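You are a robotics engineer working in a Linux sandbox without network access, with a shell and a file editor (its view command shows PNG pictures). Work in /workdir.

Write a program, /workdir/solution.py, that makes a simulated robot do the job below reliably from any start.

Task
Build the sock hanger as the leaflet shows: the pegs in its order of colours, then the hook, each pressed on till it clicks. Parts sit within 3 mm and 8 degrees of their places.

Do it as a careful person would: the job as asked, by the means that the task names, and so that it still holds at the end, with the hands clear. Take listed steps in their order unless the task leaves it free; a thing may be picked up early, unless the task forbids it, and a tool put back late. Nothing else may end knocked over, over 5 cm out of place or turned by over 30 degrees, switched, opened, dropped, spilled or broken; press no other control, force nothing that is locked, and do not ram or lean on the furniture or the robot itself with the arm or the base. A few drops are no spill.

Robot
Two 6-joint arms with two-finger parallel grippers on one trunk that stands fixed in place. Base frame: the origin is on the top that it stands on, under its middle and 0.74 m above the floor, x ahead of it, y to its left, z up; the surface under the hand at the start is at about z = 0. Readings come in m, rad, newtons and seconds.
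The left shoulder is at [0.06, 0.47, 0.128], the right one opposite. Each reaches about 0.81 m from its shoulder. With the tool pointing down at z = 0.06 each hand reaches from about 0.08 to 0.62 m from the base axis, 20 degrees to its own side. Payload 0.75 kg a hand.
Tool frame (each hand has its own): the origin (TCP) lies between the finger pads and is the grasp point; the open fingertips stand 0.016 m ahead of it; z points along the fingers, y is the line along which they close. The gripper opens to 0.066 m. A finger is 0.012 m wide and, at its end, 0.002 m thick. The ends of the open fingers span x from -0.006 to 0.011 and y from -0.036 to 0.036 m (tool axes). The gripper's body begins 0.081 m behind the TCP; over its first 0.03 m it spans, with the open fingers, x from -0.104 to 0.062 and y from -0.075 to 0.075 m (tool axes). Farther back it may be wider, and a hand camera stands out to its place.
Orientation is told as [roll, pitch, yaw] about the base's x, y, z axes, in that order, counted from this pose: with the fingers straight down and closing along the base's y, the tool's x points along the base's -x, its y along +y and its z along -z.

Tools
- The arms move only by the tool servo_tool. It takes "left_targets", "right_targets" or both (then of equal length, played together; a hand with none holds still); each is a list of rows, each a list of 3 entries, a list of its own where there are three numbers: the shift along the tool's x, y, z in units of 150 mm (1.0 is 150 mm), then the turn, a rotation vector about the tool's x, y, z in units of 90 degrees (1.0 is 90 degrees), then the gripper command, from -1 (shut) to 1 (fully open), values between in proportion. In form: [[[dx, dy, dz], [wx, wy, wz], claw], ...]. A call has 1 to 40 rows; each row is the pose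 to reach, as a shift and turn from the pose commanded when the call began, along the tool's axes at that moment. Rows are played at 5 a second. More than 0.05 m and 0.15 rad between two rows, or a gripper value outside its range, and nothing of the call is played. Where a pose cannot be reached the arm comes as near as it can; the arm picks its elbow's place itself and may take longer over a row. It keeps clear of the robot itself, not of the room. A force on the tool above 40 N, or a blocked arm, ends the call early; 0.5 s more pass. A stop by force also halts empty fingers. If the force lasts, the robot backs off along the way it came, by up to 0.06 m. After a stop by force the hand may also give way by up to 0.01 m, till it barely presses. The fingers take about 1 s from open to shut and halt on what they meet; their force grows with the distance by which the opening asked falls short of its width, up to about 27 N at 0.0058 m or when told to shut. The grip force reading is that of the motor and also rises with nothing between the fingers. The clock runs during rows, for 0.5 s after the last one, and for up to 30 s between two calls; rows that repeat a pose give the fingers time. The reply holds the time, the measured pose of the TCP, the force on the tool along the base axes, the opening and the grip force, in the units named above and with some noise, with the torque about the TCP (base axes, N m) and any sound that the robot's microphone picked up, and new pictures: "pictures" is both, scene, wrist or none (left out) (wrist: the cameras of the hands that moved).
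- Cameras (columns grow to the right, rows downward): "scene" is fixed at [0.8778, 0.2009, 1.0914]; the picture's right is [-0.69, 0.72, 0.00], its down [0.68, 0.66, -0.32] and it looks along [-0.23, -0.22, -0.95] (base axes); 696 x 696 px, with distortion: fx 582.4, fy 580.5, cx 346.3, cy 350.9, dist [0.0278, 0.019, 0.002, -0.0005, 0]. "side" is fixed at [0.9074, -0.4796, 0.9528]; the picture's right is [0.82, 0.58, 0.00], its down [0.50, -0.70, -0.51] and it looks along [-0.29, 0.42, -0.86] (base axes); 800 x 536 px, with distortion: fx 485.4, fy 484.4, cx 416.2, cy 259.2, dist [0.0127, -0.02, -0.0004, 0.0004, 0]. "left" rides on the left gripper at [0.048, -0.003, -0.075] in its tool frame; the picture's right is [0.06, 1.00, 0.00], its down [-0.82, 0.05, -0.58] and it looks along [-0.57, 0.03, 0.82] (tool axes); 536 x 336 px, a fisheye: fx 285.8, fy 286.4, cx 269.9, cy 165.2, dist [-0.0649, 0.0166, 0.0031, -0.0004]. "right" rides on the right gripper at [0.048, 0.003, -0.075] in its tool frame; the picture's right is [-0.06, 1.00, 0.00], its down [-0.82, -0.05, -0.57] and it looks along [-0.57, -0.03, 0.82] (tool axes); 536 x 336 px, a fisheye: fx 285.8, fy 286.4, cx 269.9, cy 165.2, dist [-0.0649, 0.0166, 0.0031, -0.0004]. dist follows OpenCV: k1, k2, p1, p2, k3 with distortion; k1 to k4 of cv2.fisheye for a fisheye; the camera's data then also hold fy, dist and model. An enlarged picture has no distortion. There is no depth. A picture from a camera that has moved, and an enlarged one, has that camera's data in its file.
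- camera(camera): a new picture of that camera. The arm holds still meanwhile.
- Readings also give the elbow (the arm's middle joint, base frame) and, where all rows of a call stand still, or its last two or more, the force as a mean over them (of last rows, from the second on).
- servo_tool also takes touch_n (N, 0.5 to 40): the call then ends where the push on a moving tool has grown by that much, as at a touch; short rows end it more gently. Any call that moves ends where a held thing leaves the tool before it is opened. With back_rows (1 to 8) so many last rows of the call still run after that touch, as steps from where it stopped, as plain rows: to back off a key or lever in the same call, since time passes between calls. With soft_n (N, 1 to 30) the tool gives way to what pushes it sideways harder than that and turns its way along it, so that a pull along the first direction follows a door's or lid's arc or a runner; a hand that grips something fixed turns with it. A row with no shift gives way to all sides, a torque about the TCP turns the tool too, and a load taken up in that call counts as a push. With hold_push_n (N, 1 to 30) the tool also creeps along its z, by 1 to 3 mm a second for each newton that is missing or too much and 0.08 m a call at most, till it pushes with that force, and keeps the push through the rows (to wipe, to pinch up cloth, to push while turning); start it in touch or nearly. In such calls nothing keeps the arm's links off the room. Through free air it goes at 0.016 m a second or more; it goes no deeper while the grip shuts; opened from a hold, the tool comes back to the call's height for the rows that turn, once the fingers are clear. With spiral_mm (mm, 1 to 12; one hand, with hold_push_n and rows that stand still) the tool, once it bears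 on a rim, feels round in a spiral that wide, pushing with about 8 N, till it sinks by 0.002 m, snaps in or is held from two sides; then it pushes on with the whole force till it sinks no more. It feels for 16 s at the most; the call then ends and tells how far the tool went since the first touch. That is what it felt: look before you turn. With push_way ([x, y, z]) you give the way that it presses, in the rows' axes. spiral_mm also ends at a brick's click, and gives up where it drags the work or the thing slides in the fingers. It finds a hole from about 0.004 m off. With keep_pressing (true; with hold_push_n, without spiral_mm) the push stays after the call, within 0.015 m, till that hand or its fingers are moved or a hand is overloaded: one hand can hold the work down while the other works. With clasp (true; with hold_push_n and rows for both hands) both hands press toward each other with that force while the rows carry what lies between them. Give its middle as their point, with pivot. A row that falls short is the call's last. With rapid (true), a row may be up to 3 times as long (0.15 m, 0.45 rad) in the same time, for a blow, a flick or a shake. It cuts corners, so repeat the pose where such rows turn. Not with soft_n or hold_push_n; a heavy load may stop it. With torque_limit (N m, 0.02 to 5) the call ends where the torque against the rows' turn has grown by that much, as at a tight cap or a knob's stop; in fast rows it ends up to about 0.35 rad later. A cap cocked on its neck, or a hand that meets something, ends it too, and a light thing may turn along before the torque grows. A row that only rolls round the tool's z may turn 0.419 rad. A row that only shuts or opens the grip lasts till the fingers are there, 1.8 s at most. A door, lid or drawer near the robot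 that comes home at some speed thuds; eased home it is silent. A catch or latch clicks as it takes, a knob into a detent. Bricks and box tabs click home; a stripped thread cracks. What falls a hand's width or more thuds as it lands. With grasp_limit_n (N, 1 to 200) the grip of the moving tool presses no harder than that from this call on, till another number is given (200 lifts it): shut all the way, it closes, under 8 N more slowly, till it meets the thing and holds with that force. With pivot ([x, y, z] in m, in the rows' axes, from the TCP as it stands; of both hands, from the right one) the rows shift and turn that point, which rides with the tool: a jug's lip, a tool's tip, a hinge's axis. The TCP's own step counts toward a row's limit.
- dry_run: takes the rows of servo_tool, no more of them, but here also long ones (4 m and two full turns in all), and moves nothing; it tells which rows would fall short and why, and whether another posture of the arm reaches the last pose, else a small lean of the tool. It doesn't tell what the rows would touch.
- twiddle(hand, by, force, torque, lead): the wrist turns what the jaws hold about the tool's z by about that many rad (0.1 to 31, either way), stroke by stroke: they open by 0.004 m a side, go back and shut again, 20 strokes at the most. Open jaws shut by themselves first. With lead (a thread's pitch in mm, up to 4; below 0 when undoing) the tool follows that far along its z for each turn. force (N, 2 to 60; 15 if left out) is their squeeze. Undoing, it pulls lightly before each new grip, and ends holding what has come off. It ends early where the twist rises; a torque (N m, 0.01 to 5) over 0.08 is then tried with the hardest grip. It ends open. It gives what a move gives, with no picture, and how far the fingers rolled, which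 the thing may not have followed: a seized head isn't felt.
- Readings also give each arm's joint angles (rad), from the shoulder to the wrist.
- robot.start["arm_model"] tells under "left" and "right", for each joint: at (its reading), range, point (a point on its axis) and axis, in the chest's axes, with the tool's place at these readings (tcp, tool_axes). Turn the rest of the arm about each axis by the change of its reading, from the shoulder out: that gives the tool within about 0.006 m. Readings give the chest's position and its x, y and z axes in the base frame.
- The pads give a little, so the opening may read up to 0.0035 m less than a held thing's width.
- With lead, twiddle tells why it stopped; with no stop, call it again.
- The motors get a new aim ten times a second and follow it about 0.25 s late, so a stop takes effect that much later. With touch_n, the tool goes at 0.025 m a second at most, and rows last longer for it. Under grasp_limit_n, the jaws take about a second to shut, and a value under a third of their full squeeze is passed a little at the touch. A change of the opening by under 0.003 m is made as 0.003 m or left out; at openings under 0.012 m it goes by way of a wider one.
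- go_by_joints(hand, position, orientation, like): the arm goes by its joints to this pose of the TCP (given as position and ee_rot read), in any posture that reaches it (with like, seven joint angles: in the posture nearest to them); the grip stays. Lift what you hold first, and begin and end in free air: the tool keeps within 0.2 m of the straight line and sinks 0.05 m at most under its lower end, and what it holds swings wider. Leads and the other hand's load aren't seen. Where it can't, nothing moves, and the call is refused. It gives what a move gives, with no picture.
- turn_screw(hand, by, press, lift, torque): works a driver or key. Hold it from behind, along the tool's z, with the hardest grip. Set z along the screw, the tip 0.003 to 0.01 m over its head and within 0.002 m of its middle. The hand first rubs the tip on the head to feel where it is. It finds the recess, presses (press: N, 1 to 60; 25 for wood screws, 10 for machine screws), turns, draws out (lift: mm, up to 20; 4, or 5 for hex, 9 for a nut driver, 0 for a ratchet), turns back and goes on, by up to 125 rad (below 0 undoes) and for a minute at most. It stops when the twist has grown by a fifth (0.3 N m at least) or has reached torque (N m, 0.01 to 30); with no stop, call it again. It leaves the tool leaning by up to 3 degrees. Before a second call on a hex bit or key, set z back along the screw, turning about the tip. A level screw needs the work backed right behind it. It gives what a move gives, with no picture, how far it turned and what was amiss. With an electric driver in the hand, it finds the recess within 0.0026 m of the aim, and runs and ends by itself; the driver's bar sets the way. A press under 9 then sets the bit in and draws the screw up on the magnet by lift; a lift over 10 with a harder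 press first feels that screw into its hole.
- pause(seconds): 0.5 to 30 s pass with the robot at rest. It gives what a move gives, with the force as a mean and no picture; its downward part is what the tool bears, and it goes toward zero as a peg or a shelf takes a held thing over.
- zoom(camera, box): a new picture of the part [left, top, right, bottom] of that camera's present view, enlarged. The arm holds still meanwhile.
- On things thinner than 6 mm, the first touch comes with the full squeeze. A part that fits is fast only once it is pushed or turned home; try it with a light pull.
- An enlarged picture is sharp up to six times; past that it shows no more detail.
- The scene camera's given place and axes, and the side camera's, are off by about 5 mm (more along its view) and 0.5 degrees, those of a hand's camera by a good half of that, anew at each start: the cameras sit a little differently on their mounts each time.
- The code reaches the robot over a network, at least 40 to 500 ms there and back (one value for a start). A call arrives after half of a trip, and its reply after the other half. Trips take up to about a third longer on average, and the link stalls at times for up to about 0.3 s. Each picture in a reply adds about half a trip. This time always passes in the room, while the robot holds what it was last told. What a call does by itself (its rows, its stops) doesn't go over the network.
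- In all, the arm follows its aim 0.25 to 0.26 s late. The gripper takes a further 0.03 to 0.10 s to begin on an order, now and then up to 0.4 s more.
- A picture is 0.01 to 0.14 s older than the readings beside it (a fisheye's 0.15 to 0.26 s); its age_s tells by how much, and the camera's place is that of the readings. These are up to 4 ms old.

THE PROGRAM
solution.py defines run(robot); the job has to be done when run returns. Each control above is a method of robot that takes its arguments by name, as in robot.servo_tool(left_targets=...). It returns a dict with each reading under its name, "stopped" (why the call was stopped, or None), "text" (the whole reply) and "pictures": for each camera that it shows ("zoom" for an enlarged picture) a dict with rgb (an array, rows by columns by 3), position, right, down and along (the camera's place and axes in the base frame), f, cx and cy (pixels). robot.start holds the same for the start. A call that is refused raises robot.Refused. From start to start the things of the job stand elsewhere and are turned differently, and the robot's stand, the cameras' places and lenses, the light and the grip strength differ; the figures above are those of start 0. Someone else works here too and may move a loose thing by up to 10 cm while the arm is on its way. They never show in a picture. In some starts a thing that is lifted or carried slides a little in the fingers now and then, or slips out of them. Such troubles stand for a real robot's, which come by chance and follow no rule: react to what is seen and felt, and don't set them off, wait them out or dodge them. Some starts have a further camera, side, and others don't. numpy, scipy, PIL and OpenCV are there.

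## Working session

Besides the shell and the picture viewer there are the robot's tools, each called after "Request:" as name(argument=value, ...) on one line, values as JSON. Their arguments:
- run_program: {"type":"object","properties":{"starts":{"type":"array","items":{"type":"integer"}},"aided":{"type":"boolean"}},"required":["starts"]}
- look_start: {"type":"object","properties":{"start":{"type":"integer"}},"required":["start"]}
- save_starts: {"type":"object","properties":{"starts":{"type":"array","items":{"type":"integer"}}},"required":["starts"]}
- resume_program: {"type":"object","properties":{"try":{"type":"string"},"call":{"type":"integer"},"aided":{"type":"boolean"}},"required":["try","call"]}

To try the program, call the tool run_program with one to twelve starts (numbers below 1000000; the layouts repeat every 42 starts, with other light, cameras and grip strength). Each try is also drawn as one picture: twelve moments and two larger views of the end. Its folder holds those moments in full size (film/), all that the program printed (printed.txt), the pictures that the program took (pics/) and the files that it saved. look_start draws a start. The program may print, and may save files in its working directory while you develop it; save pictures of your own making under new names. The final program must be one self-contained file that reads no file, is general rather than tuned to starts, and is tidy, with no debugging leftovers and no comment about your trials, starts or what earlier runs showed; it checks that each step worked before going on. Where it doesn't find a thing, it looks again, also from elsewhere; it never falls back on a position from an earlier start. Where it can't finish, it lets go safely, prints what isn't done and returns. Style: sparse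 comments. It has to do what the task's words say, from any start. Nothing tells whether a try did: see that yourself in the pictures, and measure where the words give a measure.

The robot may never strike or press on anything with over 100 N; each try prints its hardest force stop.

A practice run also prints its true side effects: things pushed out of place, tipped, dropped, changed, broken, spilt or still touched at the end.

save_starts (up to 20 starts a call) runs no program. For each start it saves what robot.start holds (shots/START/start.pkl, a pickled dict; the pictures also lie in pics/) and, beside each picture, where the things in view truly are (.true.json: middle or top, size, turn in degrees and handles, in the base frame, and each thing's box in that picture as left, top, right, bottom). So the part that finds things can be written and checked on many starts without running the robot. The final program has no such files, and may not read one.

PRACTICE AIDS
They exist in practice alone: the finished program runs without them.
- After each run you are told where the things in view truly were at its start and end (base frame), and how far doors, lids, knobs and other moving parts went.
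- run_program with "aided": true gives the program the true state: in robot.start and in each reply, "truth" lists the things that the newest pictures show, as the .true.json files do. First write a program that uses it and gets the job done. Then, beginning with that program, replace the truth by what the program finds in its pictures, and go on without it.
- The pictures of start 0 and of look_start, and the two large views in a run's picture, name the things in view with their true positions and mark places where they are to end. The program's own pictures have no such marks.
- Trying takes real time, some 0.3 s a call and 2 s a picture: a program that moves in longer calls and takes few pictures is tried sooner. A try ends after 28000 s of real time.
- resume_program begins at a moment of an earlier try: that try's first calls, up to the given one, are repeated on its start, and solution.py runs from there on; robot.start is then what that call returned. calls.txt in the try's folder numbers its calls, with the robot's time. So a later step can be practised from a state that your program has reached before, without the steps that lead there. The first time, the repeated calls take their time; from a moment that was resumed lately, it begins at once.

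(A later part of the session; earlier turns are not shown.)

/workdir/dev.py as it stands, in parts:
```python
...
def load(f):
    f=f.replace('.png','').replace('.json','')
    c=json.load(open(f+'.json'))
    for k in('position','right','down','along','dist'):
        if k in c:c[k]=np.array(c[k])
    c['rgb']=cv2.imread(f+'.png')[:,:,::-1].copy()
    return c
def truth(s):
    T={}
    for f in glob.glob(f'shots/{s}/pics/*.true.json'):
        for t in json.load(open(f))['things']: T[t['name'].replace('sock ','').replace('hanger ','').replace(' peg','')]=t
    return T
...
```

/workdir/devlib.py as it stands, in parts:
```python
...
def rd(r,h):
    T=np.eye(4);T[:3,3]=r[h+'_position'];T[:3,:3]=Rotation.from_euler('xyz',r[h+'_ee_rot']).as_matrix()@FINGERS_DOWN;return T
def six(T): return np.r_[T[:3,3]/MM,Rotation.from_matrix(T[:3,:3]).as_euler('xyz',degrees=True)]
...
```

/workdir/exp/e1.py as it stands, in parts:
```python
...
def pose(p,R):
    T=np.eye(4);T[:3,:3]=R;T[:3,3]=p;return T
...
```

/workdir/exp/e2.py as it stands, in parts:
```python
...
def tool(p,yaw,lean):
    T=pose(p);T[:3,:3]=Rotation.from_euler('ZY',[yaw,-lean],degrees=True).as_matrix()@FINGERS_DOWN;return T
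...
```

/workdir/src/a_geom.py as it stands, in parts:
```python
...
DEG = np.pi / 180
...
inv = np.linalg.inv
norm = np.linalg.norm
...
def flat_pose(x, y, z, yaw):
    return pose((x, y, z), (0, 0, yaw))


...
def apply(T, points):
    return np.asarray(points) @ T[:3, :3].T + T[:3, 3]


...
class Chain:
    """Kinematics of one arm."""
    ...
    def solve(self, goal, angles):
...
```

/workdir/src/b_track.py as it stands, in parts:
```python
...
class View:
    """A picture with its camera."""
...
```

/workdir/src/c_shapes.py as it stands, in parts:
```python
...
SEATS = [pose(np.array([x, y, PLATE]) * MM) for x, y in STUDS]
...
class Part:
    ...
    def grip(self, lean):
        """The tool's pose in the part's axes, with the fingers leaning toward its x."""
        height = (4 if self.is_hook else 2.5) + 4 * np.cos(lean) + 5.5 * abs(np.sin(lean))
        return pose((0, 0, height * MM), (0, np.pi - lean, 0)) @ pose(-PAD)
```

```bash
cd /workdir && ls runs && d=$(ls -d runs/008*) && ls $d && cat $d/printed.txt | tail -75 | cut -c1-230
```

```text
004_start0
005_start0
006_start0
007_start10
007_start39
008_start10
calls.txt
film
film.png
pics
printed.txt
solution.py
right joints allow a turn about the tool's z of: [1.92, -4.014]
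chest position: [-0.0, -0.0, 0.128]
chest axes: [[1.0, 0.0, 0.0003], [0.0, 1.0, 0.0], [-0.0003, 0.0, 1.0]]
heard: snap
ease 80.0 [  0.1   0.1   0.4   0.0   0.3  -0.3] fit [  0.8   0.6   0.2] slip [ -0.3   0.2   0.1] 0.76 0.60 F [ -0.2   1.0   0.5] w15.6 
open 82.1 [  0.1  -0.0   0.3   0.1   0.5  -0.3] fit [ -0.0   0.0  -0.0] slip [ -0.1   0.3  -0.0] 0.79 0.58 F [  1.4   1.3  -0.4] w29.6 
pick 92.2 [ -7.2   5.5  69.5   3.6   1.0  -1.9] fit [  0.3  -8.0   2.3  -3.7  -1.0   1.7] 0.77 F [ -4.4   1.9   0.5] w40.2 
pick 95.0 [  0.5  -0.9  33.1   0.6   0.2   0.1] fit [  0.6   1.0   0.6  -0.0  -0.0   0.3] 0.77 F [  0.3   0.1   1.1] w40.2 
pick 97.0 [ -0.7  -0.5  15.8   0.3   0.2  -0.2] fit [  0.4   0.2  -0.0  -0.1  -0.1   0.1] 0.76 F [  0.6  -0.4   0.6] w40.2 
pick 98.8 [ -1.0   0.8   4.0  -0.5   0.2   0.2] fit [  0.2  -0.0   0.3   0.1   0.0   0.1] 0.74 F [  0.2  -0.7   1.0] w40.2 
pick 100.4 [ -2.0   1.1  -1.5  -0.3   0.7  -0.0] fit [ -0.1   0.2  -0.0  -0.1   0.0   0.0] 0.75 F [ -2.4   0.6   0.6] w40.2 
shut 102.3 F [ -3.1   0.6   2.2] w15.6 
held [  0.3   1.2   0.3   0.4  -0.2  -0.5] 0.7615042351144545
first 106.5 [  0.5   1.1  57.0  -0.3  -1.8   0.3] fit [ -4.7   0.9   0.8] slip [ -0.0   0.0  -0.0] 0.76 0.81 F [ -5.6   3.8  -1.0] w15.6 
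to22.0 109.2 [  1.0  -1.0  23.9   0.6  -0.4   0.2] fit [  0.4  -0.4  -0.6] slip [ -0.0   0.0  -0.0] 0.75 0.80 F [  0.5   0.2   0.9] w15.6 
to15.5 111.1 [  2.0   0.9  16.0  -0.4   0.0   0.0] fit [  0.5   0.2   0.6] slip [  0.0   0.0  -0.0] 0.75 0.81 F [  0.2  -1.3   0.5] w15.6 
to15.5 112.7 [ -1.4   2.5  12.6   0.5   0.4   0.1] fit [ -0.3  -0.2  -0.4] slip [ -0.0   0.0   0.0] 0.78 0.82 F [  0.1  -0.4   0.8] w15.6 
to15.5 114.4 [ -2.3   1.2  12.9   0.2   0.6   0.1] fit [  0.2   0.2   0.2] slip [ -0.0   0.1   0.0] 0.76 0.82 F [ -3.3   2.1  -1.1] w15.6 
to15.5 116.0 [  1.2  -1.7  20.1   0.0  -0.2   0.2] fit [ -0.2   0.0  -0.2] slip [ -0.0   0.0  -0.0] 0.75 0.81 F [ -3.0   2.2   0.6] w15.6 
to15.5 117.6 [  1.4  -1.5  15.7  -0.3  -0.3  -0.4] fit [  0.3  -0.0   0.3] slip [ -0.1   0.1   0.1] 0.75 0.82 F [ -1.0   1.8   0.5] w15.6 
to15.5 119.2 [ -2.4   1.8  12.7   0.7   0.5   0.2] fit [ -0.3  -0.1  -0.3] slip [ -0.0   0.0   0.0] 0.74 0.82 F [ -2.2   1.8  -0.1] w15.6 
to22.0 121.1 [  1.0  -1.8  22.9   0.2  -0.4   0.1] fit [  0.0  -0.0   0.1] slip [ -0.0   0.0  -0.0] 0.76 0.79 F [  1.2  -1.6  -2.5] w15.6 
to15.5 122.9 [  1.2  -1.0  16.6  -0.2  -0.8  -0.1] fit [  0.1   0.2   0.4] slip [ -0.1   0.1   0.0] 0.75 0.81 F [  5.3  -4.0  -1.4] w15.6 
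to15.5 124.6 [ -0.9   0.5  16.5   0.0  -0.2  -0.1] fit [ -0.3   0.1  -0.1] slip [ -0.0   0.0  -0.0] 0.73 0.81 F [  3.7  -2.2  -1.8] w15.6 
to15.5 126.2 [  0.8  -1.1  16.9  -0.2  -0.8   0.2] fit [  0.1  -0.1  -0.2] slip [ -0.0   0.1  -0.0] 0.74 0.82 F [  4.6  -3.2  -1.1] w15.6 
to15.5 127.9 [ -0.3  -0.2  13.8  -0.3  -0.5  -0.0] fit [  0.3  -0.1   0.1] slip [ -0.0   0.1   0.0] 0.72 0.80 F [  5.0  -4.3   0.1] w15.6 
to 6.8 129.7 [  0.3  -0.1   9.8   0.2  -0.7   0.0] fit [  0.1   0.8  -0.2] slip [ -0.1   0.1   0.1] 0.75 0.81 F [ -5.3   4.7   2.8] w15.6 
to 2.8 131.6 [  0.3  -0.0   8.4  -0.1  -1.1   0.4] fit [  2.2  -1.5  -0.5] slip [ -0.1   0.1   0.1] 0.73 0.80 F [ -1.3   1.6   7.2] w15.6 
press 133.6 [  0.3  -0.0   5.5   0.2  -0.8   0.3] fit [ -0.4  -0.1   0.3] slip [ -0.0   0.1   0.0] 0.71 0.81 F [ -3.3   3.1   8.8] w15.6 
press 135.6 [  0.4   0.0   4.3   0.1  -0.5   0.3] fit [  0.2   0.1  -0.1] slip [ -0.0   0.1   0.0] 0.71 0.80 F [  0.8  -0.2  13.5] w15.6 
press 137.7 [  0.3   0.0   0.2   0.3  -0.2   0.3] fit [ -0.1   0.0   0.1] slip [ -0.1   0.2   0.1] 0.73 0.78 F [  2.6  -2.5  16.3] w15.6 {'heard': 'snap'}
0.1
right_joint angles: [-0.108, -0.187, 0.0, 1.703, 0.024, 1.627, -0.059]
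right_elbow: [0.063, -0.47, 0.4341]
left joints allow a turn about the tool's z of: [3.665, -2.269]
chest position: [-0.0, -0.0, 0.128]
chest axes: [[1.0, 0.0, 0.0003], [0.0, 1.0, 0.0001], [-0.0003, -0.0001, 1.0]]
heard: snap
ease 140.5 [  0.3   0.0   0.2   0.4   0.0   0.3] fit [ -0.4   0.2   0.5] slip [ -0.1   0.1   0.1] 0.72 0.79 F [ -0.6   0.3   0.1] w15.6 
open 142.3 [  0.4   0.0   0.2   0.3  -0.1   0.4] fit [  0.2  -0.1  -0.4] slip [ -0.7  -0.1   0.3] 0.78 0.78 F [ -1.8   0.5  -0.7] w29.6 
pick 147.6 [-27.6  -6.4  60.9  -1.3   2.6  -2.0] fit [  2.9   6.3   2.4   1.2  -2.1   2.3] 0.82 F [  5.0  -1.4  -0.1] w39.8 
pick 150.4 [ -2.7  -0.7  25.7  -0.8   0.4  -0.6] fit [ -0.6   1.7  -0.3   0.2   0.1   0.3] 0.81 F [ -3.0   0.0   0.5] w39.8 
pick 152.1 [  1.5  -1.2  15.7  -0.5   0.1  -0.5] fit [ -0.1   0.4   0.0   0.1   0.1   0.0] 0.80 F [  0.2  -0.4   1.2] w39.8 
pick 153.9 [  1.8  -0.6   5.6  -0.2   0.3  -0.0] fit [  0.1  -0.1  -0.3  -0.0   0.0   0.0] 0.82 F [  0.1   0.2   0.9] w39.8 
pick 155.4 [  0.0  -0.2  -0.2   0.1   0.1  -0.1] fit [ -0.1   0.5   0.1  -0.1  -0.1   0.2] 0.81 F [  0.9   1.1   1.1] w39.8 
shut 157.4 F [  0.6   0.1   3.8] w15.6 
held [  0.1  -0.2   0.2   0.0   0.1   0.4] 0.831143014097106
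first 163.4 [  1.5   6.4  62.1   0.4   0.7   2.2] fit [ -7.1  -5.4  -3.2] slip [ -0.7  -0.3   4.0] 0.84 0.66 F [ -4.9   5.3  -0.9] w15.6 
to22.0 166.3 [ -1.3   0.3  19.6  -1.1  -0.9  -0.5] fit [  0.3   0.6   0.5] slip [ -0.6  -0.3   3.9] 0.86 0.65 F [  1.8  -1.0   0.8] w15.6 
to15.5 167.9 [ -1.6   0.2  20.8  -0.5  -0.4  -0.6] fit [ -0.3  -0.0   0.2] slip [ -0.7  -0.3   3.9] 0.86 0.65 F [ -4.3   6.1   1.3] w15.6 
to15.5 169.5 [  1.0  -0.8  21.7  -0.7  -1.0   0.4] fit [ -0.4  -0.2  -0.5] slip [ -0.7  -0.3   3.9] 0.87 0.65 F [ -7.4   7.3   1.2] w15.6 
to15.5 171.4 [  0.7  -1.3  21.1  -0.2  -0.6  -0.2] fit [  0.2   0.1   0.2] slip [ -0.7  -0.3   3.9] 0.86 0.66 F [ -7.8   9.4   1.8] w15.6 
to15.5 173.1 [  0.5  -0.4  18.5  -0.0  -0.2   0.3] fit [  0.0  -0.1  -0.2] slip [ -0.7  -0.3   3.9] 0.87 0.65 F [ -5.7   6.6   3.5] w15.6 
to15.5 174.7 [  1.1  -0.8  14.7   0.0  -0.3  -0.3] fit [  0.0  -0.3   0.0] slip [ -0.7  -0.3   3.9] 0.85 0.62 F [ -2.4   3.5   4.0] w15.6 
to15.5 176.3 [ -0.7   2.3  14.1   0.6   0.4   0.1] fit [ -0.1   0.2   0.0] slip [ -0.7  -0.3   3.9] 0.86 0.62 F [ -7.5   9.1   1.6] w15.6 
to15.5 178.0 [  1.3  -1.8  17.3  -0.3  -0.5  -0.0] fit [  0.1  -0.1  -0.1] slip [ -0.7  -0.3   3.9] 0.87 0.64 F [ -7.7   9.4   1.6] w15.6 
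to15.5 179.6 [ -0.3   0.9  16.3   0.4   0.2   0.1] fit [ -0.1  -0.1  -0.1] slip [ -0.7  -0.3   3.9] 0.86 0.64 F [ -2.0   4.3   3.4] w15.6 
to15.5 181.2 [ -0.0  -0.2  13.9  -0.1   0.1   0.2] fit [  0.3   0.2   0.2] slip [ -0.7  -0.3   3.9] 0.86 0.64 F [ -2.9   2.8   3.7] w15.6 
to 6.9 183.0 [  0.3  -0.1  10.2  -0.3   0.0  -0.1] fit [ -0.3  -0.5   0.2] slip [ -0.7  -0.3   3.9] 0.87 0.60 F [ -3.2   3.9   4.2] w15.6 
to 3.2 184.9 [  0.3  -0.1   8.1  -0.5  -0.1   0.1] fit [  0.7  -0.5  -0.3] slip [ -0.7  -0.3   3.9] 0.87 0.60 F [ -3.9   3.3   8.8] w15.6 
press 187.1 [  0.3  -0.1   6.6  -0.5   0.2   0.1] fit [ -0.1   0.7  -0.2] slip [ -0.7  -0.3   3.9] 0.87 0.58 F [ -7.7   9.2   9.1] w15.6 
press 189.6 [  0.3  -0.1   5.9  -0.3   0.3   0.2] fit [  0.1  -0.1  -0.0] slip [ -0.6  -0.3   3.9] 0.86 0.57 F [ -7.7   9.3  12.0] w15.6 
press 191.8 [  0.2  -0.1   5.4  -0.1   0.2   0.3] fit [ -0.5   0.9  -0.3] slip [ -0.7  -0.3   3.9] 0.85 0.59 F [ -6.5   6.7  15.4] w15.6 
press 194.1 [  0.2  -0.1   4.0  -0.1   0.4   0.1] fit [ -0.0  -0.2  -0.1] slip [ -0.7  -0.3   3.9] 0.88 0.59 F [ -4.8   5.0  20.7] w15.6 
press 196.3 [  0.2  -0.1   2.2  -0.0   0.5   0.2] fit [ -0.7   0.7   0.1] slip [ -0.7  -0.3   3.9] 0.88 0.59 F [ -3.6   5.4  19.1] w15.6 
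press 198.5 [ -0.2  -0.0   0.6   0.4   1.0   0.5] fit [ -1.4   2.1  -0.4] slip [ -1.0  -0.1   3.9] 0.84 0.57 F [ -9.9  11.1  24.3] w15.6 {'heard': 'snap'}
0.4699, 0.434]
left joints allow a turn about the tool's z of: [4.014, -1.92]
the left forearm leant on something, up to 34 N
chest position: [-0.0, -0.0, 0.128]
chest axes: [[1.0, 0.0, 0.0006], [0.0, 1.0, 0.0003], [-0.0006, -0.0003, 1.0]]
heard: snap
hardest press of base, trunk or arm so far: 39 N
ease 203.6 [ -1.4   0.8   5.1  -0.9  -0.3   0.4] fit [  4.4   1.2   1.4] slip [ -0.7  -0.2   3.7] 0.83 0.34 F [  0.6   1.2  -0.3] w15.6 
open 205.4 [  3.2  -0.4   0.9  -2.0   1.8   1.0] fit [ -1.3   0.9  -0.1] slip [  2.7  -5.6   5.0] 0.67 0.59 F [ -1.9   2.2   1.4] w29.6 
```

```bash
cd /workdir && cat dev.py devlib.py mont.py && ls exp && d=$(ls -d runs/008*) && tail -60 $d/calls.txt | cut -c1-200
```

```text
import json,cv2,numpy as np,glob,pickle
from mont import mont
def load(f):
    f=f.replace('.png','').replace('.json','')
    c=json.load(open(f+'.json'))
    for k in('position','right','down','along','dist'):
        if k in c:c[k]=np.array(c[k])
    c['rgb']=cv2.imread(f+'.png')[:,:,::-1].copy()
    return c
def truth(s):
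    T={}
    for f in glob.glob(f'shots/{s}/pics/*.true.json'):
        for t in json.load(open(f))['things']: T[t['name'].replace('sock ','').replace('hanger ','').replace(' peg','')]=t
    return T
def proj(c,P):
    d=P-c['position']; R=np.array([c['right'],c['down'],c['along']])
    q=d@R.T; x,y=q[...,0]/q[...,2],q[...,1]/q[...,2]
    return np.stack([c['cx']+c['f']*x,c['cy']+c.get('fy',c['f'])*y],-1)
def grid(c,o,yaw,z,xr,yr,res,step=0.005):
    xs=np.arange(xr[0],xr[1],res);ys=np.arange(yr[1],yr[0],-res)
    X,Y=np.meshgrid(xs,ys);a=np.radians(yaw)
    P=np.stack([o[0]+X*np.cos(a)-Y*np.sin(a),o[1]+X*np.sin(a)+Y*np.cos(a),0*X+z],-1)
    u=proj(c,P).astype(np.float32)
    im=cv2.remap(c['rgb'][:,:,::-1],u[...,0],u[...,1],cv2.INTER_CUBIC).copy()
    ov=im.copy()
    for x in np.arange(np.ceil(xr[0]/step)*step,xr[1],step):
        i=int(round((x-xr[0])/res));cv2.line(ov,(i,0),(i,len(ys)),(255,255,0),1)
    for y in np.arange(np.ceil(yr[0]/step)*step,yr[1],step):
        i=int(round((yr[1]-y)/res));cv2.line(ov,(0,i),(len(xs),i),(255,255,0),1)
    im=cv2.addWeighted(im,0.75,ov,0.25,0)
    for x in np.arange(np.ceil(xr[0]/step/2)*step*2,xr[1],step*2):cv2.putText(im,'%d'%round(x*1000),(int((x-xr[0])/res),12),0,0.4,(0,0,0),1)
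    for y in np.arange(np.ceil(yr[0]/step/2)*step*2,yr[1],step*2):cv2.putText(im,'%d'%round(y*1000),(0,int((yr[1]-y)/res)),0,0.4,(0,0,0),1)
    return im
import glob,pickle,time,os
from dev import load,truth,mont
PIX=0.0
for f in sorted(glob.glob('src/*.py')): exec(compile(open(f).read(),f,'exec'))
np.set_printoptions(precision=2,suppress=True,linewidth=200)
def rd(r,h):
    T=np.eye(4);T[:3,3]=r[h+'_position'];T[:3,:3]=Rotation.from_euler('xyz',r[h+'_ee_rot']).as_matrix()@FINGERS_DOWN;return T
def six(T): return np.r_[T[:3,3]/MM,Rotation.from_matrix(T[:3,:3]).as_euler('xyz',degrees=True)]
def draw(view,items,k=2,covers=()):
    im=cv2.resize(view.rgb[:,:,::-1].astype(np.uint8),None,fx=k,fy=k,interpolation=cv2.INTER_CUBIC)
    for shape,T in items:
        o=Outline(shape,T,view,covers,3000)
        for p,s in zip(o.pixels,o.step):
            q=np.round((p+.5)*k-.5).astype(int);cv2.circle(im,(int(q[0]),int(q[1])),1 if k>2 else 0,(255,0,255) if abs(s)>.5 else (255,255,0),-1)
    return im
import sys,cv2,numpy as np
def mont(files,out,cols=3,w=600,labels=None):
    ims=[]
    for i,f in enumerate(files):
        im=cv2.imread(f) if isinstance(f,str) else f.copy()
        h=int(im.shape[0]*w/im.shape[1]); im=cv2.resize(im,(w,h),interpolation=cv2.INTER_AREA if w<im.shape[1] else cv2.INTER_CUBIC)
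        t=labels[i] if labels else (f[-32:] if isinstance(f,str) else str(i))
        cv2.putText(im,t,(4,14),0,0.5,(0,0,0),3);cv2.putText(im,t,(4,14),0,0.5,(0,255,255),1)
        ims.append(im)
    H=max(i.shape[0] for i in ims)
    rows=-(-len(ims)//cols)
    o=np.zeros((rows*H,cols*w,3),np.uint8)
    for k,im in enumerate(ims):
        o[k//cols*H:k//cols*H+im.shape[0],k%cols*w:k%cols*w+w]=im
    cv2.imwrite(out,o)
if __name__=='__main__':
    mont(sys.argv[4:],sys.argv[1],int(sys.argv[2]),int(sys.argv[3]))
an2.py
an2b.py
col.py
dims.py
dims2.py
dims3.py
e1.py
e2.py
e3.py
fp.pkl
215 166.5 s zoom
216 167.9 s servo_tool
217 168.0 s camera
218 168.1 s zoom
219 169.5 s servo_tool
220 169.6 s camera
221 169.8 s zoom
222 171.4 s servo_tool
223 171.5 s camera
224 171.7 s zoom
225 173.1 s servo_tool
226 173.2 s camera
227 173.3 s zoom
228 174.7 s servo_tool
229 174.8 s camera
230 174.9 s zoom
231 176.3 s servo_tool
232 176.4 s camera
233 176.6 s zoom
234 178.0 s servo_tool
235 178.1 s camera
236 178.2 s zoom
237 179.6 s servo_tool
238 179.7 s camera
239 179.8 s zoom
240 181.2 s servo_tool
241 181.3 s camera
242 181.4 s zoom
243 183.0 s servo_tool
244 183.1 s camera
245 183.3 s zoom
246 184.9 s servo_tool
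247 185.0 s camera
248 185.1 s zoom
249 187.1 s servo_tool
250 187.2 s camera
251 187.6 s zoom
252 189.6 s servo_tool
253 189.7 s camera
254 189.8 s zoom
255 191.8 s servo_tool
256 191.9 s camera
257 192.0 s zoom
258 194.1 s servo_tool
259 194.1 s camera
260 194.3 s zoom
261 196.3 s servo_tool
262 196.4 s camera
263 196.5 s zoom
264 198.5 s servo_tool
265 198.6 s camera
266 198.7 s zoom
267 203.6 s servo_tool
268 203.7 s camera
269 203.8 s zoom
270 205.4 s servo_tool
271 205.5 s camera
272 205.6 s zoom
273 207.8 s servo_tool
274 212.3 s servo_tool
```

View /workdir/runs/008_start10/film.png

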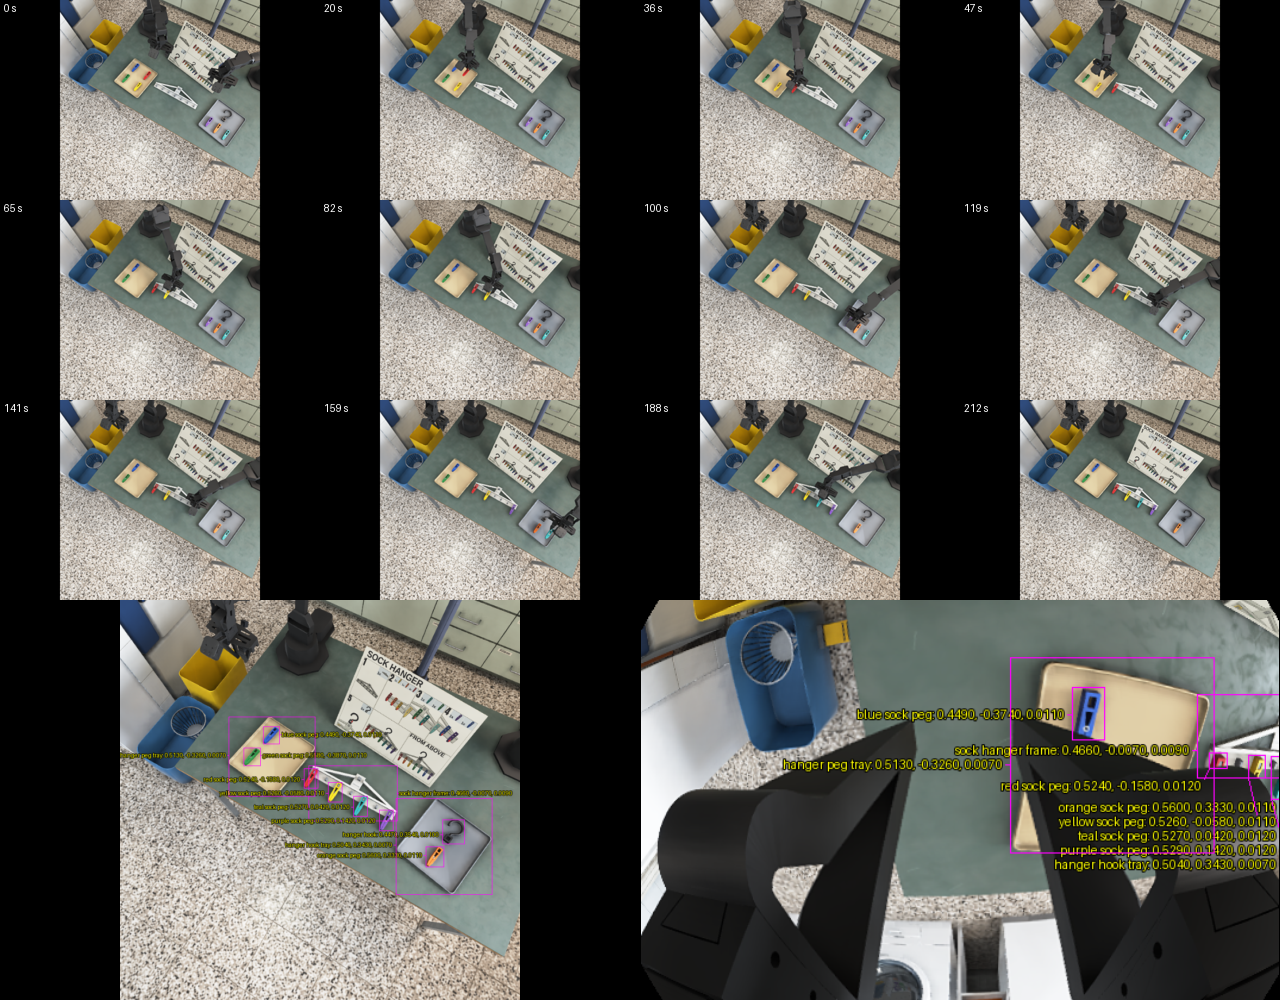

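```bash
cd /workdir && ls runs/008_start10/film; grep -n "leant\|hardest" runs/008_start10/printed.txt; ls runs/008_start10/pics | tail -20
```

```text
00_0s.png
01_20s.png
02_36s.png
03_47s.png
04_65s.png
05_82s.png
06_100s.png
07_119s.png
08_141s.png
09_159s.png
10_188s.png
11_212s.png
114:the left forearm leant on something, up to 34 N
118:hardest press of base, trunk or arm so far: 39 N
287_left.json
287_left.png
288_zoom.json
288_zoom.png
290_left.json
290_left.png
291_zoom.json
291_zoom.png
294_left.json
294_left.png
295_zoom.json
295_zoom.png
297_left.json
297_left.png
298_zoom.json
298_zoom.png
300_left.json
300_left.png
301_zoom.json
301_zoom.png
```

```bash
cd /workdir && python3 -c "
import cv2
im=cv2.imread('runs/008_start10/film/10_188s.png');print(im.shape)
h,w=im.shape[:2]
c=im[int(h*.08):int(h*.68),int(w*.4):]
cv2.imwrite('v/m188.png',cv2.resize(c,None,fx=900/c.shape[1],fy=900/c.shape[1],interpolation=cv2.INTER_CUBIC))
"; python3 mont.py v/lastl.png 2 600 runs/008_start10/pics/287_left.png runs/008_start10/pics/294_left.png runs/008_start10/pics/297_left.png runs/008_start10/pics/300_left.png
```

```text
(400, 640, 3)
```

View /workdir/v/m188.png

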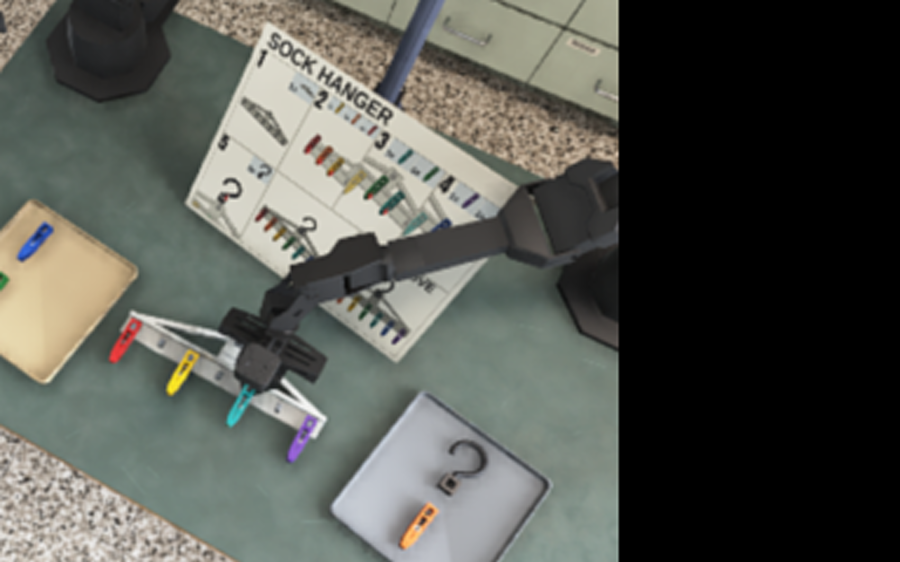

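View /workdir/v/lastl.png

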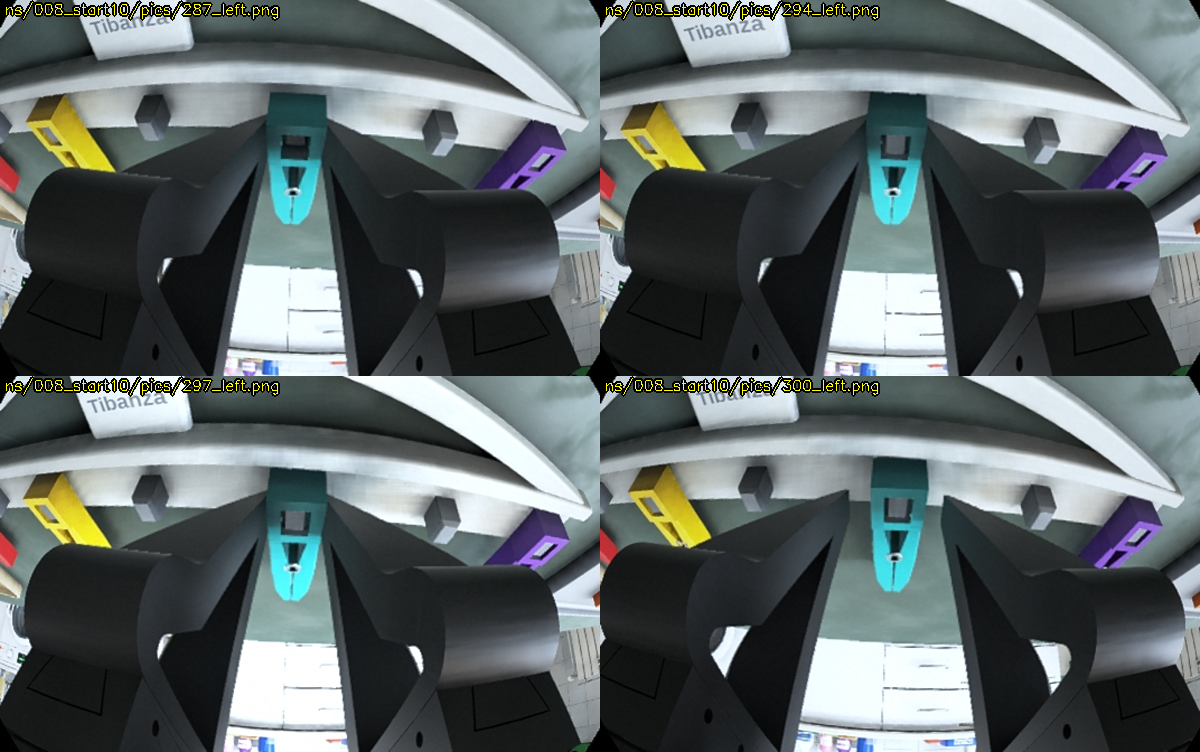

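```bash
cd /workdir && cat > exp/lean.py <<'E'
from devlib import *
S=pickle.load(open('shots/10/start.pkl','rb'));T=truth(10)
print(T['leaflet'])
ch=Chain(S,'left')
mount=inv(rd(S,'left'))@View(S['pictures']['left']).T
q=np.array(S['left_joint angles'])[ch.used]
L=T['leaflet'];LT=flat_pose(*L['centre'][:2],0,(L['yaw']-90)*DEG)
print(six(LT))
def joints(ch,q):
    T=np.eye(4);P=[]
    for point, axis, angle in zip(ch.points, ch.axes, q - ch.zero):
        P.append(apply(T,point)); st=pose(turn=axis*angle);st[:3,3]=point-st[:3,:3]@point;T=T@st
    return np.array(P)
print(ch.points,ch.axes)
for f in sorted(glob.glob('runs/008_start10/pics/*_left.json'))[-24:]:
    R=View(load(f)).T@inv(mount);q=ch.solve(R,q);P=apply(inv(LT),joints(ch,q))
    e,w=P[2],P[4];ys=np.linspace(-.21,.21,43);E=np.c_[0*ys-.048,ys,0*ys+.265]
    out=[]
    for a,b in((P[1],e),(e,w)):
        t=np.clip((E-a)@(b-a)/norm(b-a)**2,0,1);d=norm(E-a-t[:,None]*(b-a),axis=1);i=d.argmin();out+=[d[i]*1000,t[i],ys[i]]
    print(f[-13:],e*1000,w*1000,np.array(out))
E
./py exp/lean.py
```

```text
{'name': 'hanger leaflet', 'centre': [0.209, 0.021, 0.133], 'size': [0.42, 0.193, 0.265], 'yaw': 78.0, 'tilt': 0, 'foot_top_z': [0.0, 0.265], 'box': [-29, -135, 408, 77]}
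[209.  21.   0.   0.   0. -12.]
[[0.06 0.47 0.08]
 [0.06 0.47 0.13]
 [0.16 0.38 0.41]
 [0.3  0.25 0.41]
 [0.38 0.18 0.41]
 [0.38 0.18 0.3 ]] [[ 0.    0.   -1.  ]
 [ 0.67  0.74  0.  ]
 [ 0.67  0.74  0.  ]
 [-0.74  0.67 -0.01]
 [ 0.67  0.74  0.  ]
 [ 0.02 -0.01  1.  ]]
225_left.json [-76.29 425.   386.54] [169.73 450.35 216.84] [227.82   0.67   0.21 237.38   0.25   0.21]
228_left.json [-75.4  425.11 385.97] [166.75 450.11 210.74] [227.61   0.68   0.21 236.76   0.25   0.21]
233_left.json [-98.52 422.68 399.39] [166.93 450.01 262.42] [233.64   0.65   0.21 241.52   0.29   0.21]
236_left.json [-40.4  254.26 302.53] [195.16  71.55 269.4 ] [58.38  0.99  0.21 52.85  0.08  0.21]
239_left.json [-40.07 252.1  300.22] [188.54  72.58 226.18] [55.34  0.99  0.21 47.96  0.09  0.21]
243_left.json [-39.01 251.16 298.13] [190.3   70.97 227.98] [53.5   0.99  0.21 47.08  0.09  0.21]
246_left.json [-37.63 250.21 295.6 ] [192.29  69.71 228.31] [51.5   0.99  0.21 46.11  0.08  0.21]
249_left.json [-36.5  249.23 293.29] [193.77  68.35 228.26] [49.65  0.99  0.21 45.08  0.07  0.21]
252_left.json [-35.77 248.81 291.99] [194.39  68.2  225.82] [48.77  0.99  0.21 44.58  0.07  0.21]
255_left.json [-35.62 248.55 291.55] [193.74  68.4  221.48] [48.37  0.99  0.21 44.15  0.07  0.21]
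258_left.json [-35.69 248.68 291.77] [193.77  68.53 222.07] [48.57  0.99  0.21 44.31  0.07  0.21]
262_left.json [-35.66 248.8  291.84] [194.35  68.38 224.63] [48.71  0.99  0.21 44.53  0.07  0.21]
265_left.json [-35.53 248.68 291.57] [194.4   68.3  224.02] [48.5   0.99  0.21 44.39  0.07  0.21]
268_left.json [-35.37 248.53 291.21] [194.12  68.46 221.32] [48.23  0.99  0.21 44.13  0.07  0.21]
271_left.json [-35.16 248.45 290.89] [193.73  68.96 217.67] [48.05  0.99  0.21 43.95  0.07  0.21]
274_left.json [-35.32 248.55 291.18] [192.92  69.53 214.86] [48.24  0.99  0.21 43.95  0.07  0.21]
277_left.json [-35.15 248.57 290.99] [192.89  69.89 213.28] [48.2   0.99  0.21 43.94  0.07  0.21]
281_left.json [-34.74 248.52 290.43] [193.45  70.02 212.72] [47.97  0.99  0.21 43.92  0.06  0.21]
284_left.json [-34.46 248.17 289.72] [193.72  69.54 212.28] [47.4   0.99  0.21 43.56  0.06  0.21]
287_left.json [-34.28 248.22 289.55] [193.69  69.96 210.68] [47.41  0.99  0.21 43.6   0.06  0.21]
290_left.json [-34.29 248.12 289.46] [193.3   70.02 209.12] [47.27  0.99  0.21 43.43  0.06  0.21]
294_left.json [-33.95 247.86 288.77] [193.49  69.89 207.75] [46.81  0.99  0.21 43.16  0.06  0.21]
297_left.json [-34.35 250.24 291.61] [194.82  73.25 213.35] [50.07  0.99  0.21 45.86  0.07  0.21]
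300_left.json [-34.39 250.36 291.78] [195.04  73.26 214.53] [50.24  0.99  0.21 46.02  0.07  0.21]
```

```bash
cd /workdir && cat > exp/feas.py <<'E'
from devlib import *
import collections
names=collections.Counter()
for s in range(46): names.update(truth(s).keys())
print(names)
S=pickle.load(open('shots/10/start.pkl','rb'))
CH={s:Chain(S,s) for s in('left','right')}
LP=np.array([(-.048+.144*t,y,.265*(1-t)) for t in np.linspace(0,1,16) for y in np.linspace(-.21,.21,22)])
def box(p,lo,hi):
    d=np.maximum(lo-p,p-hi);return (norm(np.maximum(d,0),axis=1)+np.minimum(d.max(1),0)).min()
def clear(ch,tool,P):
    w=tool[:3,3]-ch.hand*tool[:3,2];d=w-ch.shoulder;r=norm(d)
    if r>.6:return r,-1,-1
    u=d/r;n=np.cross((0,0,1),u);n/=norm(n);v=np.cross(u,n)
    a=(r*r+ch.upper**2-ch.fore**2)/2/r;e=ch.shoulder+a*u+np.sqrt(ch.upper**2-a*a)*v
    out=[]
    for b,taper in((ch.shoulder,0),(w,.11)):
        L=norm(b-e);u=(b-e)/L;p=(P-e)@np.array([u,n,np.cross(u,n)]).T
        p[:,1]=abs(p[:,1])+taper*p[:,0].clip(0,.2)
        out.append(box(p,np.array([-.02,-1,-.023]),np.array([L+.02,.052,.023])))
    p=apply(inv(tool),P)
    g=min(box(p,np.array([-.104,-.075,-.12]),np.array([.062,.075,-.07])),box(p,np.array([-.03,-.04,-.22]),np.array([.03,.04,-.03])))
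    return r,min(out),g
if __name__=='__main__':
  peg,hook=Part('red'),Part('hook')
  for s in range(42):
    T=truth(s);tp=lambda t,z,dx:flat_pose(*t['centre'][:2],z,(t['yaw']-90)*DEG)@pose((dx,0,0))
    F=tp(T['frame'],0,.0335);P=apply(tp(T['leaflet'],0,0),LP);row=''
    for k in(1,2,3,4,5,7):
        o=[]
        for side in CH:
            for lean in range(0,41,5):
                r,c,g=clear(CH[side],F@SEATS[k]@(hook if k==7 else peg).grip(lean*DEG),P)
                o.append((min(c,g,(.6-r)*2,.04),-lean,side[0],r,c,g))
        b=max(o);row+=' | %s%2d r%3.0f c%3.0f g%3.0f%s'%(b[2],-b[1],b[3]*1e3,b[4]*1e3,min(99,b[5]*1e3),'*' if b[0]<.015 else ' ')
    print('%2d'%s,row)
E
./py exp/feas.py
```

```text
Counter({'frame': 46, 'red': 46, 'orange': 46, 'yellow': 46, 'green': 46, 'teal': 46, 'blue': 46, 'purple': 46, 'hook': 46, 'leaflet': 46, 'hook tray': 46, 'peg tray': 42})
 0  | r15 r570 c 50 g 99  | r35 r535 c 30 g 91  | r30 r579 c  3 g 86* | l15 r578 c 28 g 92  | l 0 r566 c 72 g 99  | r35 r520 c 15 g 27*
 1  | r 5 r570 c 64 g 99  | r10 r577 c 41 g 99  | r35 r533 c 22 g 72  | l10 r576 c 38 g 99  | l 0 r550 c 76 g 99  | r25 r514 c 32 g 41 
 2  | r10 r578 c113 g 99  | r25 r575 c 81 g 99  | r40 r582 c 36 g 99  | l25 r560 c 10 g 99* | l15 r551 c 35 g 99  | r25 r578 c 40 g 98 
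 3  | r15 r578 c 79 g 99  | r40 r586 c 26 g 99  | l20 r568 c  8 g 99* | l15 r558 c 37 g 99  | l 5 r570 c 60 g 99  | l20 r519 c 19 g 84 
 4  | r 5 r586 c 11 g 90* | l40 r560 c 11 g 45* | l20 r573 c 42 g 93  | l10 r570 c 69 g 99  | l 0 r574 c 91 g 99  | l 5 r569 c 44 g 66 
 5  | r15 r572 c 58 g 99  | r30 r592 c  8 g 82* | l30 r499 c 29 g 86  | l15 r510 c 40 g 99  | l 0 r532 c 58 g 99  | l10 r508 c 36 g 64 
 6  | r 0 r569 c 88 g 99  | r20 r574 c 49 g 99  | r40 r592 c -1 g 66* | l15 r562 c  9 g 99* | l10 r552 c 38 g 99  | r20 r597 c  2 g 50*
 7  | r15 r574 c 49 g 99  | r35 r540 c 31 g 91  | l15 r577 c 39 g 99  | l 0 r557 c 81 g 99  | l 0 r514 c106 g 97  | l 0 r576 c 37 g 80 
 8  | r15 r571 c 76 g 99  | r25 r571 c 41 g 99  | r30 r591 c  6 g 96* | l15 r571 c  7 g 99* | l25 r509 c 35 g 92  | r15 r587 c  9 g 67*
 9  | r30 r570 c 49 g 99  | r35 r597 c  6 g 98* | l10 r563 c  4 g 99* | l 0 r554 c 25 g 99  | l 0 r522 c 44 g 99  | l35 r476 c 20 g 44 
10  | r 0 r573 c118 g 99  | r10 r580 c 90 g 99  | r30 r571 c 56 g 99  | r40 r595 c 12 g 73* | l 5 r578 c 18 g 99  | r10 r579 c 59 g 81 
11  | r 5 r570 c 82 g 99  | r15 r579 c 51 g 99  | r30 r583 c 11 g 99* | l15 r568 c 22 g 99  | l 0 r574 c 50 g 99  | r20 r570 c 14 g 66*
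12  | r20 r565 c108 g 99  | r25 r579 c 80 g 99  | r40 r575 c 49 g 99  | l10 r583 c 21 g 99  | l 0 r568 c 51 g 99  | r25 r568 c 56 g 81 
13  | r10 r569 c 68 g 99  | r20 r565 c 40 g 99  | l30 r583 c 20 g 99  | l10 r571 c 63 g 99  | l 0 r549 c 91 g 99  | l10 r589 c 23 g 92 
14  | r20 r570 c 55 g 99  | r35 r555 c 27 g 99  | l30 r590 c  9 g 99* | l15 r574 c 49 g 99  | l 0 r568 c 81 g 99  | l15 r589 c  7 g 94*
15  | r 0 r557 c122 g 99  | r20 r577 c 65 g 88  | l40 r481 c 13 g 62* | l40 r452 c 31 g 73  | l40 r427 c 42 g 83  | l25 r474 c 34 g 39 
16  | r10 r575 c 72 g 99  | r20 r565 c 52 g 99  | r35 r550 c 28 g 92  | l 5 r580 c 51 g 99  | l 0 r545 c 82 g 99  | r25 r530 c 34 g 59 
17  | r 0 r560 c118 g 99  | r15 r574 c 75 g 99  | r35 r589 c 18 g 85  | l35 r494 c 28 g 90  | l30 r478 c 45 g 99  | r20 r588 c 19 g 59 
18  | r 5 r574 c 95 g 99  | r15 r578 c 60 g 99  | r25 r590 c 20 g 99  | l30 r570 c-14 g 99* | l35 r521 c 15 g 95* | r10 r587 c 21 g 84 
19  | r 0 r565 c 72 g 99  | r10 r567 c 46 g 99  | r20 r575 c 14 g 99* | l15 r589 c  4 g 99* | l 5 r575 c 39 g 99  | r10 r560 c 15 g 61*
20  | r 0 r550 c 56 g 87  | r 5 r586 c 22 g 97  | l20 r568 c 44 g 94  | l10 r572 c 66 g 99  | l 5 r566 c 87 g 99  | l 0 r579 c 42 g 75 
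21  | r 0 r562 c121 g 99  | r15 r573 c 76 g 99  | r30 r592 c 22 g 84  | l 0 r540 c 22 g 99  | l35 r413 c 39 g 83  | l35 r458 c 19 g 21 
22  | r25 r571 c 88 g 99  | r40 r578 c 40 g 99  | l20 r566 c-12 g 99* | l40 r483 c  7 g 99* | l40 r446 c 28 g 99  | l40 r487 c  7 g 54*
23  | r 0 r557 c 76 g 99  | r15 r572 c 41 g 99  | r35 r589 c -4 g 91* | l30 r559 c 18 g 99  | l20 r567 c 48 g 99  | r20 r589 c -1 g 64*
24  | r 5 r569 c136 g 99  | r15 r577 c105 g 99  | r35 r572 c 64 g 99  | l30 r568 c-14 g 99* | l40 r509 c 17 g 99  | r15 r578 c 69 g 99 
25  | r 0 r574 c120 g 99  | r15 r570 c 95 g 99  | r30 r575 c 61 g 99  | r40 r600 c 13 g 82* | l15 r575 c 11 g 99* | r15 r572 c 64 g 83 
26  | r 0 r571 c113 g 99  | r20 r576 c 72 g 99  | r40 r595 c 16 g 99* | l25 r550 c 30 g 99  | l10 r574 c 48 g 99  | l35 r506 c 23 g 69 
27  | r 0 r560 c110 g 99  | r10 r575 c 74 g 99  | r25 r587 c 30 g 99  | l35 r525 c  9 g 89* | l25 r518 c 28 g 99  | r10 r585 c 30 g 76 
28  | r 0 r546 c 77 g 99  | r10 r574 c 44 g 99  | l25 r566 c  5 g 95* | l20 r555 c 35 g 99  | l10 r566 c 64 g 99  | l10 r561 c  8 g 65*
29  | r 0 r570 c 44 g 81  | l35 r554 c 16 g 48  | l25 r552 c 41 g 84  | l10 r574 c 58 g 99  | l 5 r571 c 78 g 99  | l 5 r562 c 41 g 66 
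30  | r10 r579 c 41 g 99  | r30 r566 c 11 g 98* | l15 r572 c 32 g 99  | l 0 r572 c 64 g 99  | l 0 r539 c 92 g 99  | l 0 r569 c 31 g 89 
31  | r10 r508 c 43 g 96  | r25 r505 c 29 g 71  | l15 r588 c 22 g 84  | l 0 r577 c 66 g 99  | l 0 r539 c 98 g 99  | l 0 r586 c 23 g 56 
32  | r20 r569 c 52 g 99  | r35 r561 c 25 g 99  | l30 r576 c 29 g 99  | l10 r579 c 69 g 99  | l 0 r568 c101 g 99  | l10 r584 c 32 g 99 
33  | r 0 r578 c 99 g 99  | r20 r574 c 54 g 99  | l40 r481 c 16 g 65  | l35 r449 c 40 g 75  | l 0 r503 c 49 g 99  | l25 r477 c 33 g 41 
34  | r 0 r554 c 75 g 99  | r10 r574 c 45 g 99  | l20 r573 c 30 g 99  | l10 r569 c 61 g 99  | l 0 r571 c 88 g 99  | l 5 r570 c 32 g 92 
35  | r 5 r572 c 75 g 99  | r20 r570 c 42 g 99  | l30 r567 c 21 g 99  | l10 r578 c 52 g 99  | l 0 r573 c 77 g 99  | l15 r564 c 25 g 91 
36  | r 5 r566 c 47 g 99  | r15 r573 c 18 g 99  | l25 r576 c 29 g 99  | l10 r569 c 67 g 99  | l 0 r558 c 97 g 99  | l 5 r583 c 32 g 92 
37  | r20 r571 c 76 g 99  | r30 r566 c 51 g 99  | r40 r570 c 20 g 79  | l 5 r590 c 22 g 99  | l 0 r559 c 55 g 99  | r25 r562 c 27 g 56 
38  | r 0 r555 c 95 g 99  | r10 r576 c 62 g 99  | r30 r587 c 18 g 99  | l20 r570 c  8 g 99* | l15 r559 c 37 g 99  | r15 r586 c 17 g 70 
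39  | r 0 r569 c111 g 99  | r10 r579 c 80 g 99  | r30 r574 c 40 g 99  | l35 r506 c 24 g 88  | l 0 r556 c 44 g 99  | r15 r571 c 42 g 74 
40  | r 5 r577 c 71 g 99  | r20 r576 c 44 g 99  | r40 r577 c 10 g 89* | l15 r583 c 36 g 99  | l 5 r580 c 69 g 99  | r25 r573 c 13 g 66*
41  | r20 r573 c 59 g 99  | r30 r585 c 26 g 99  | l20 r581 c 11 g 99* | l10 r570 c 45 g 99  | l 0 r565 c 74 g 99  | l 0 r589 c 13 g 99*
```

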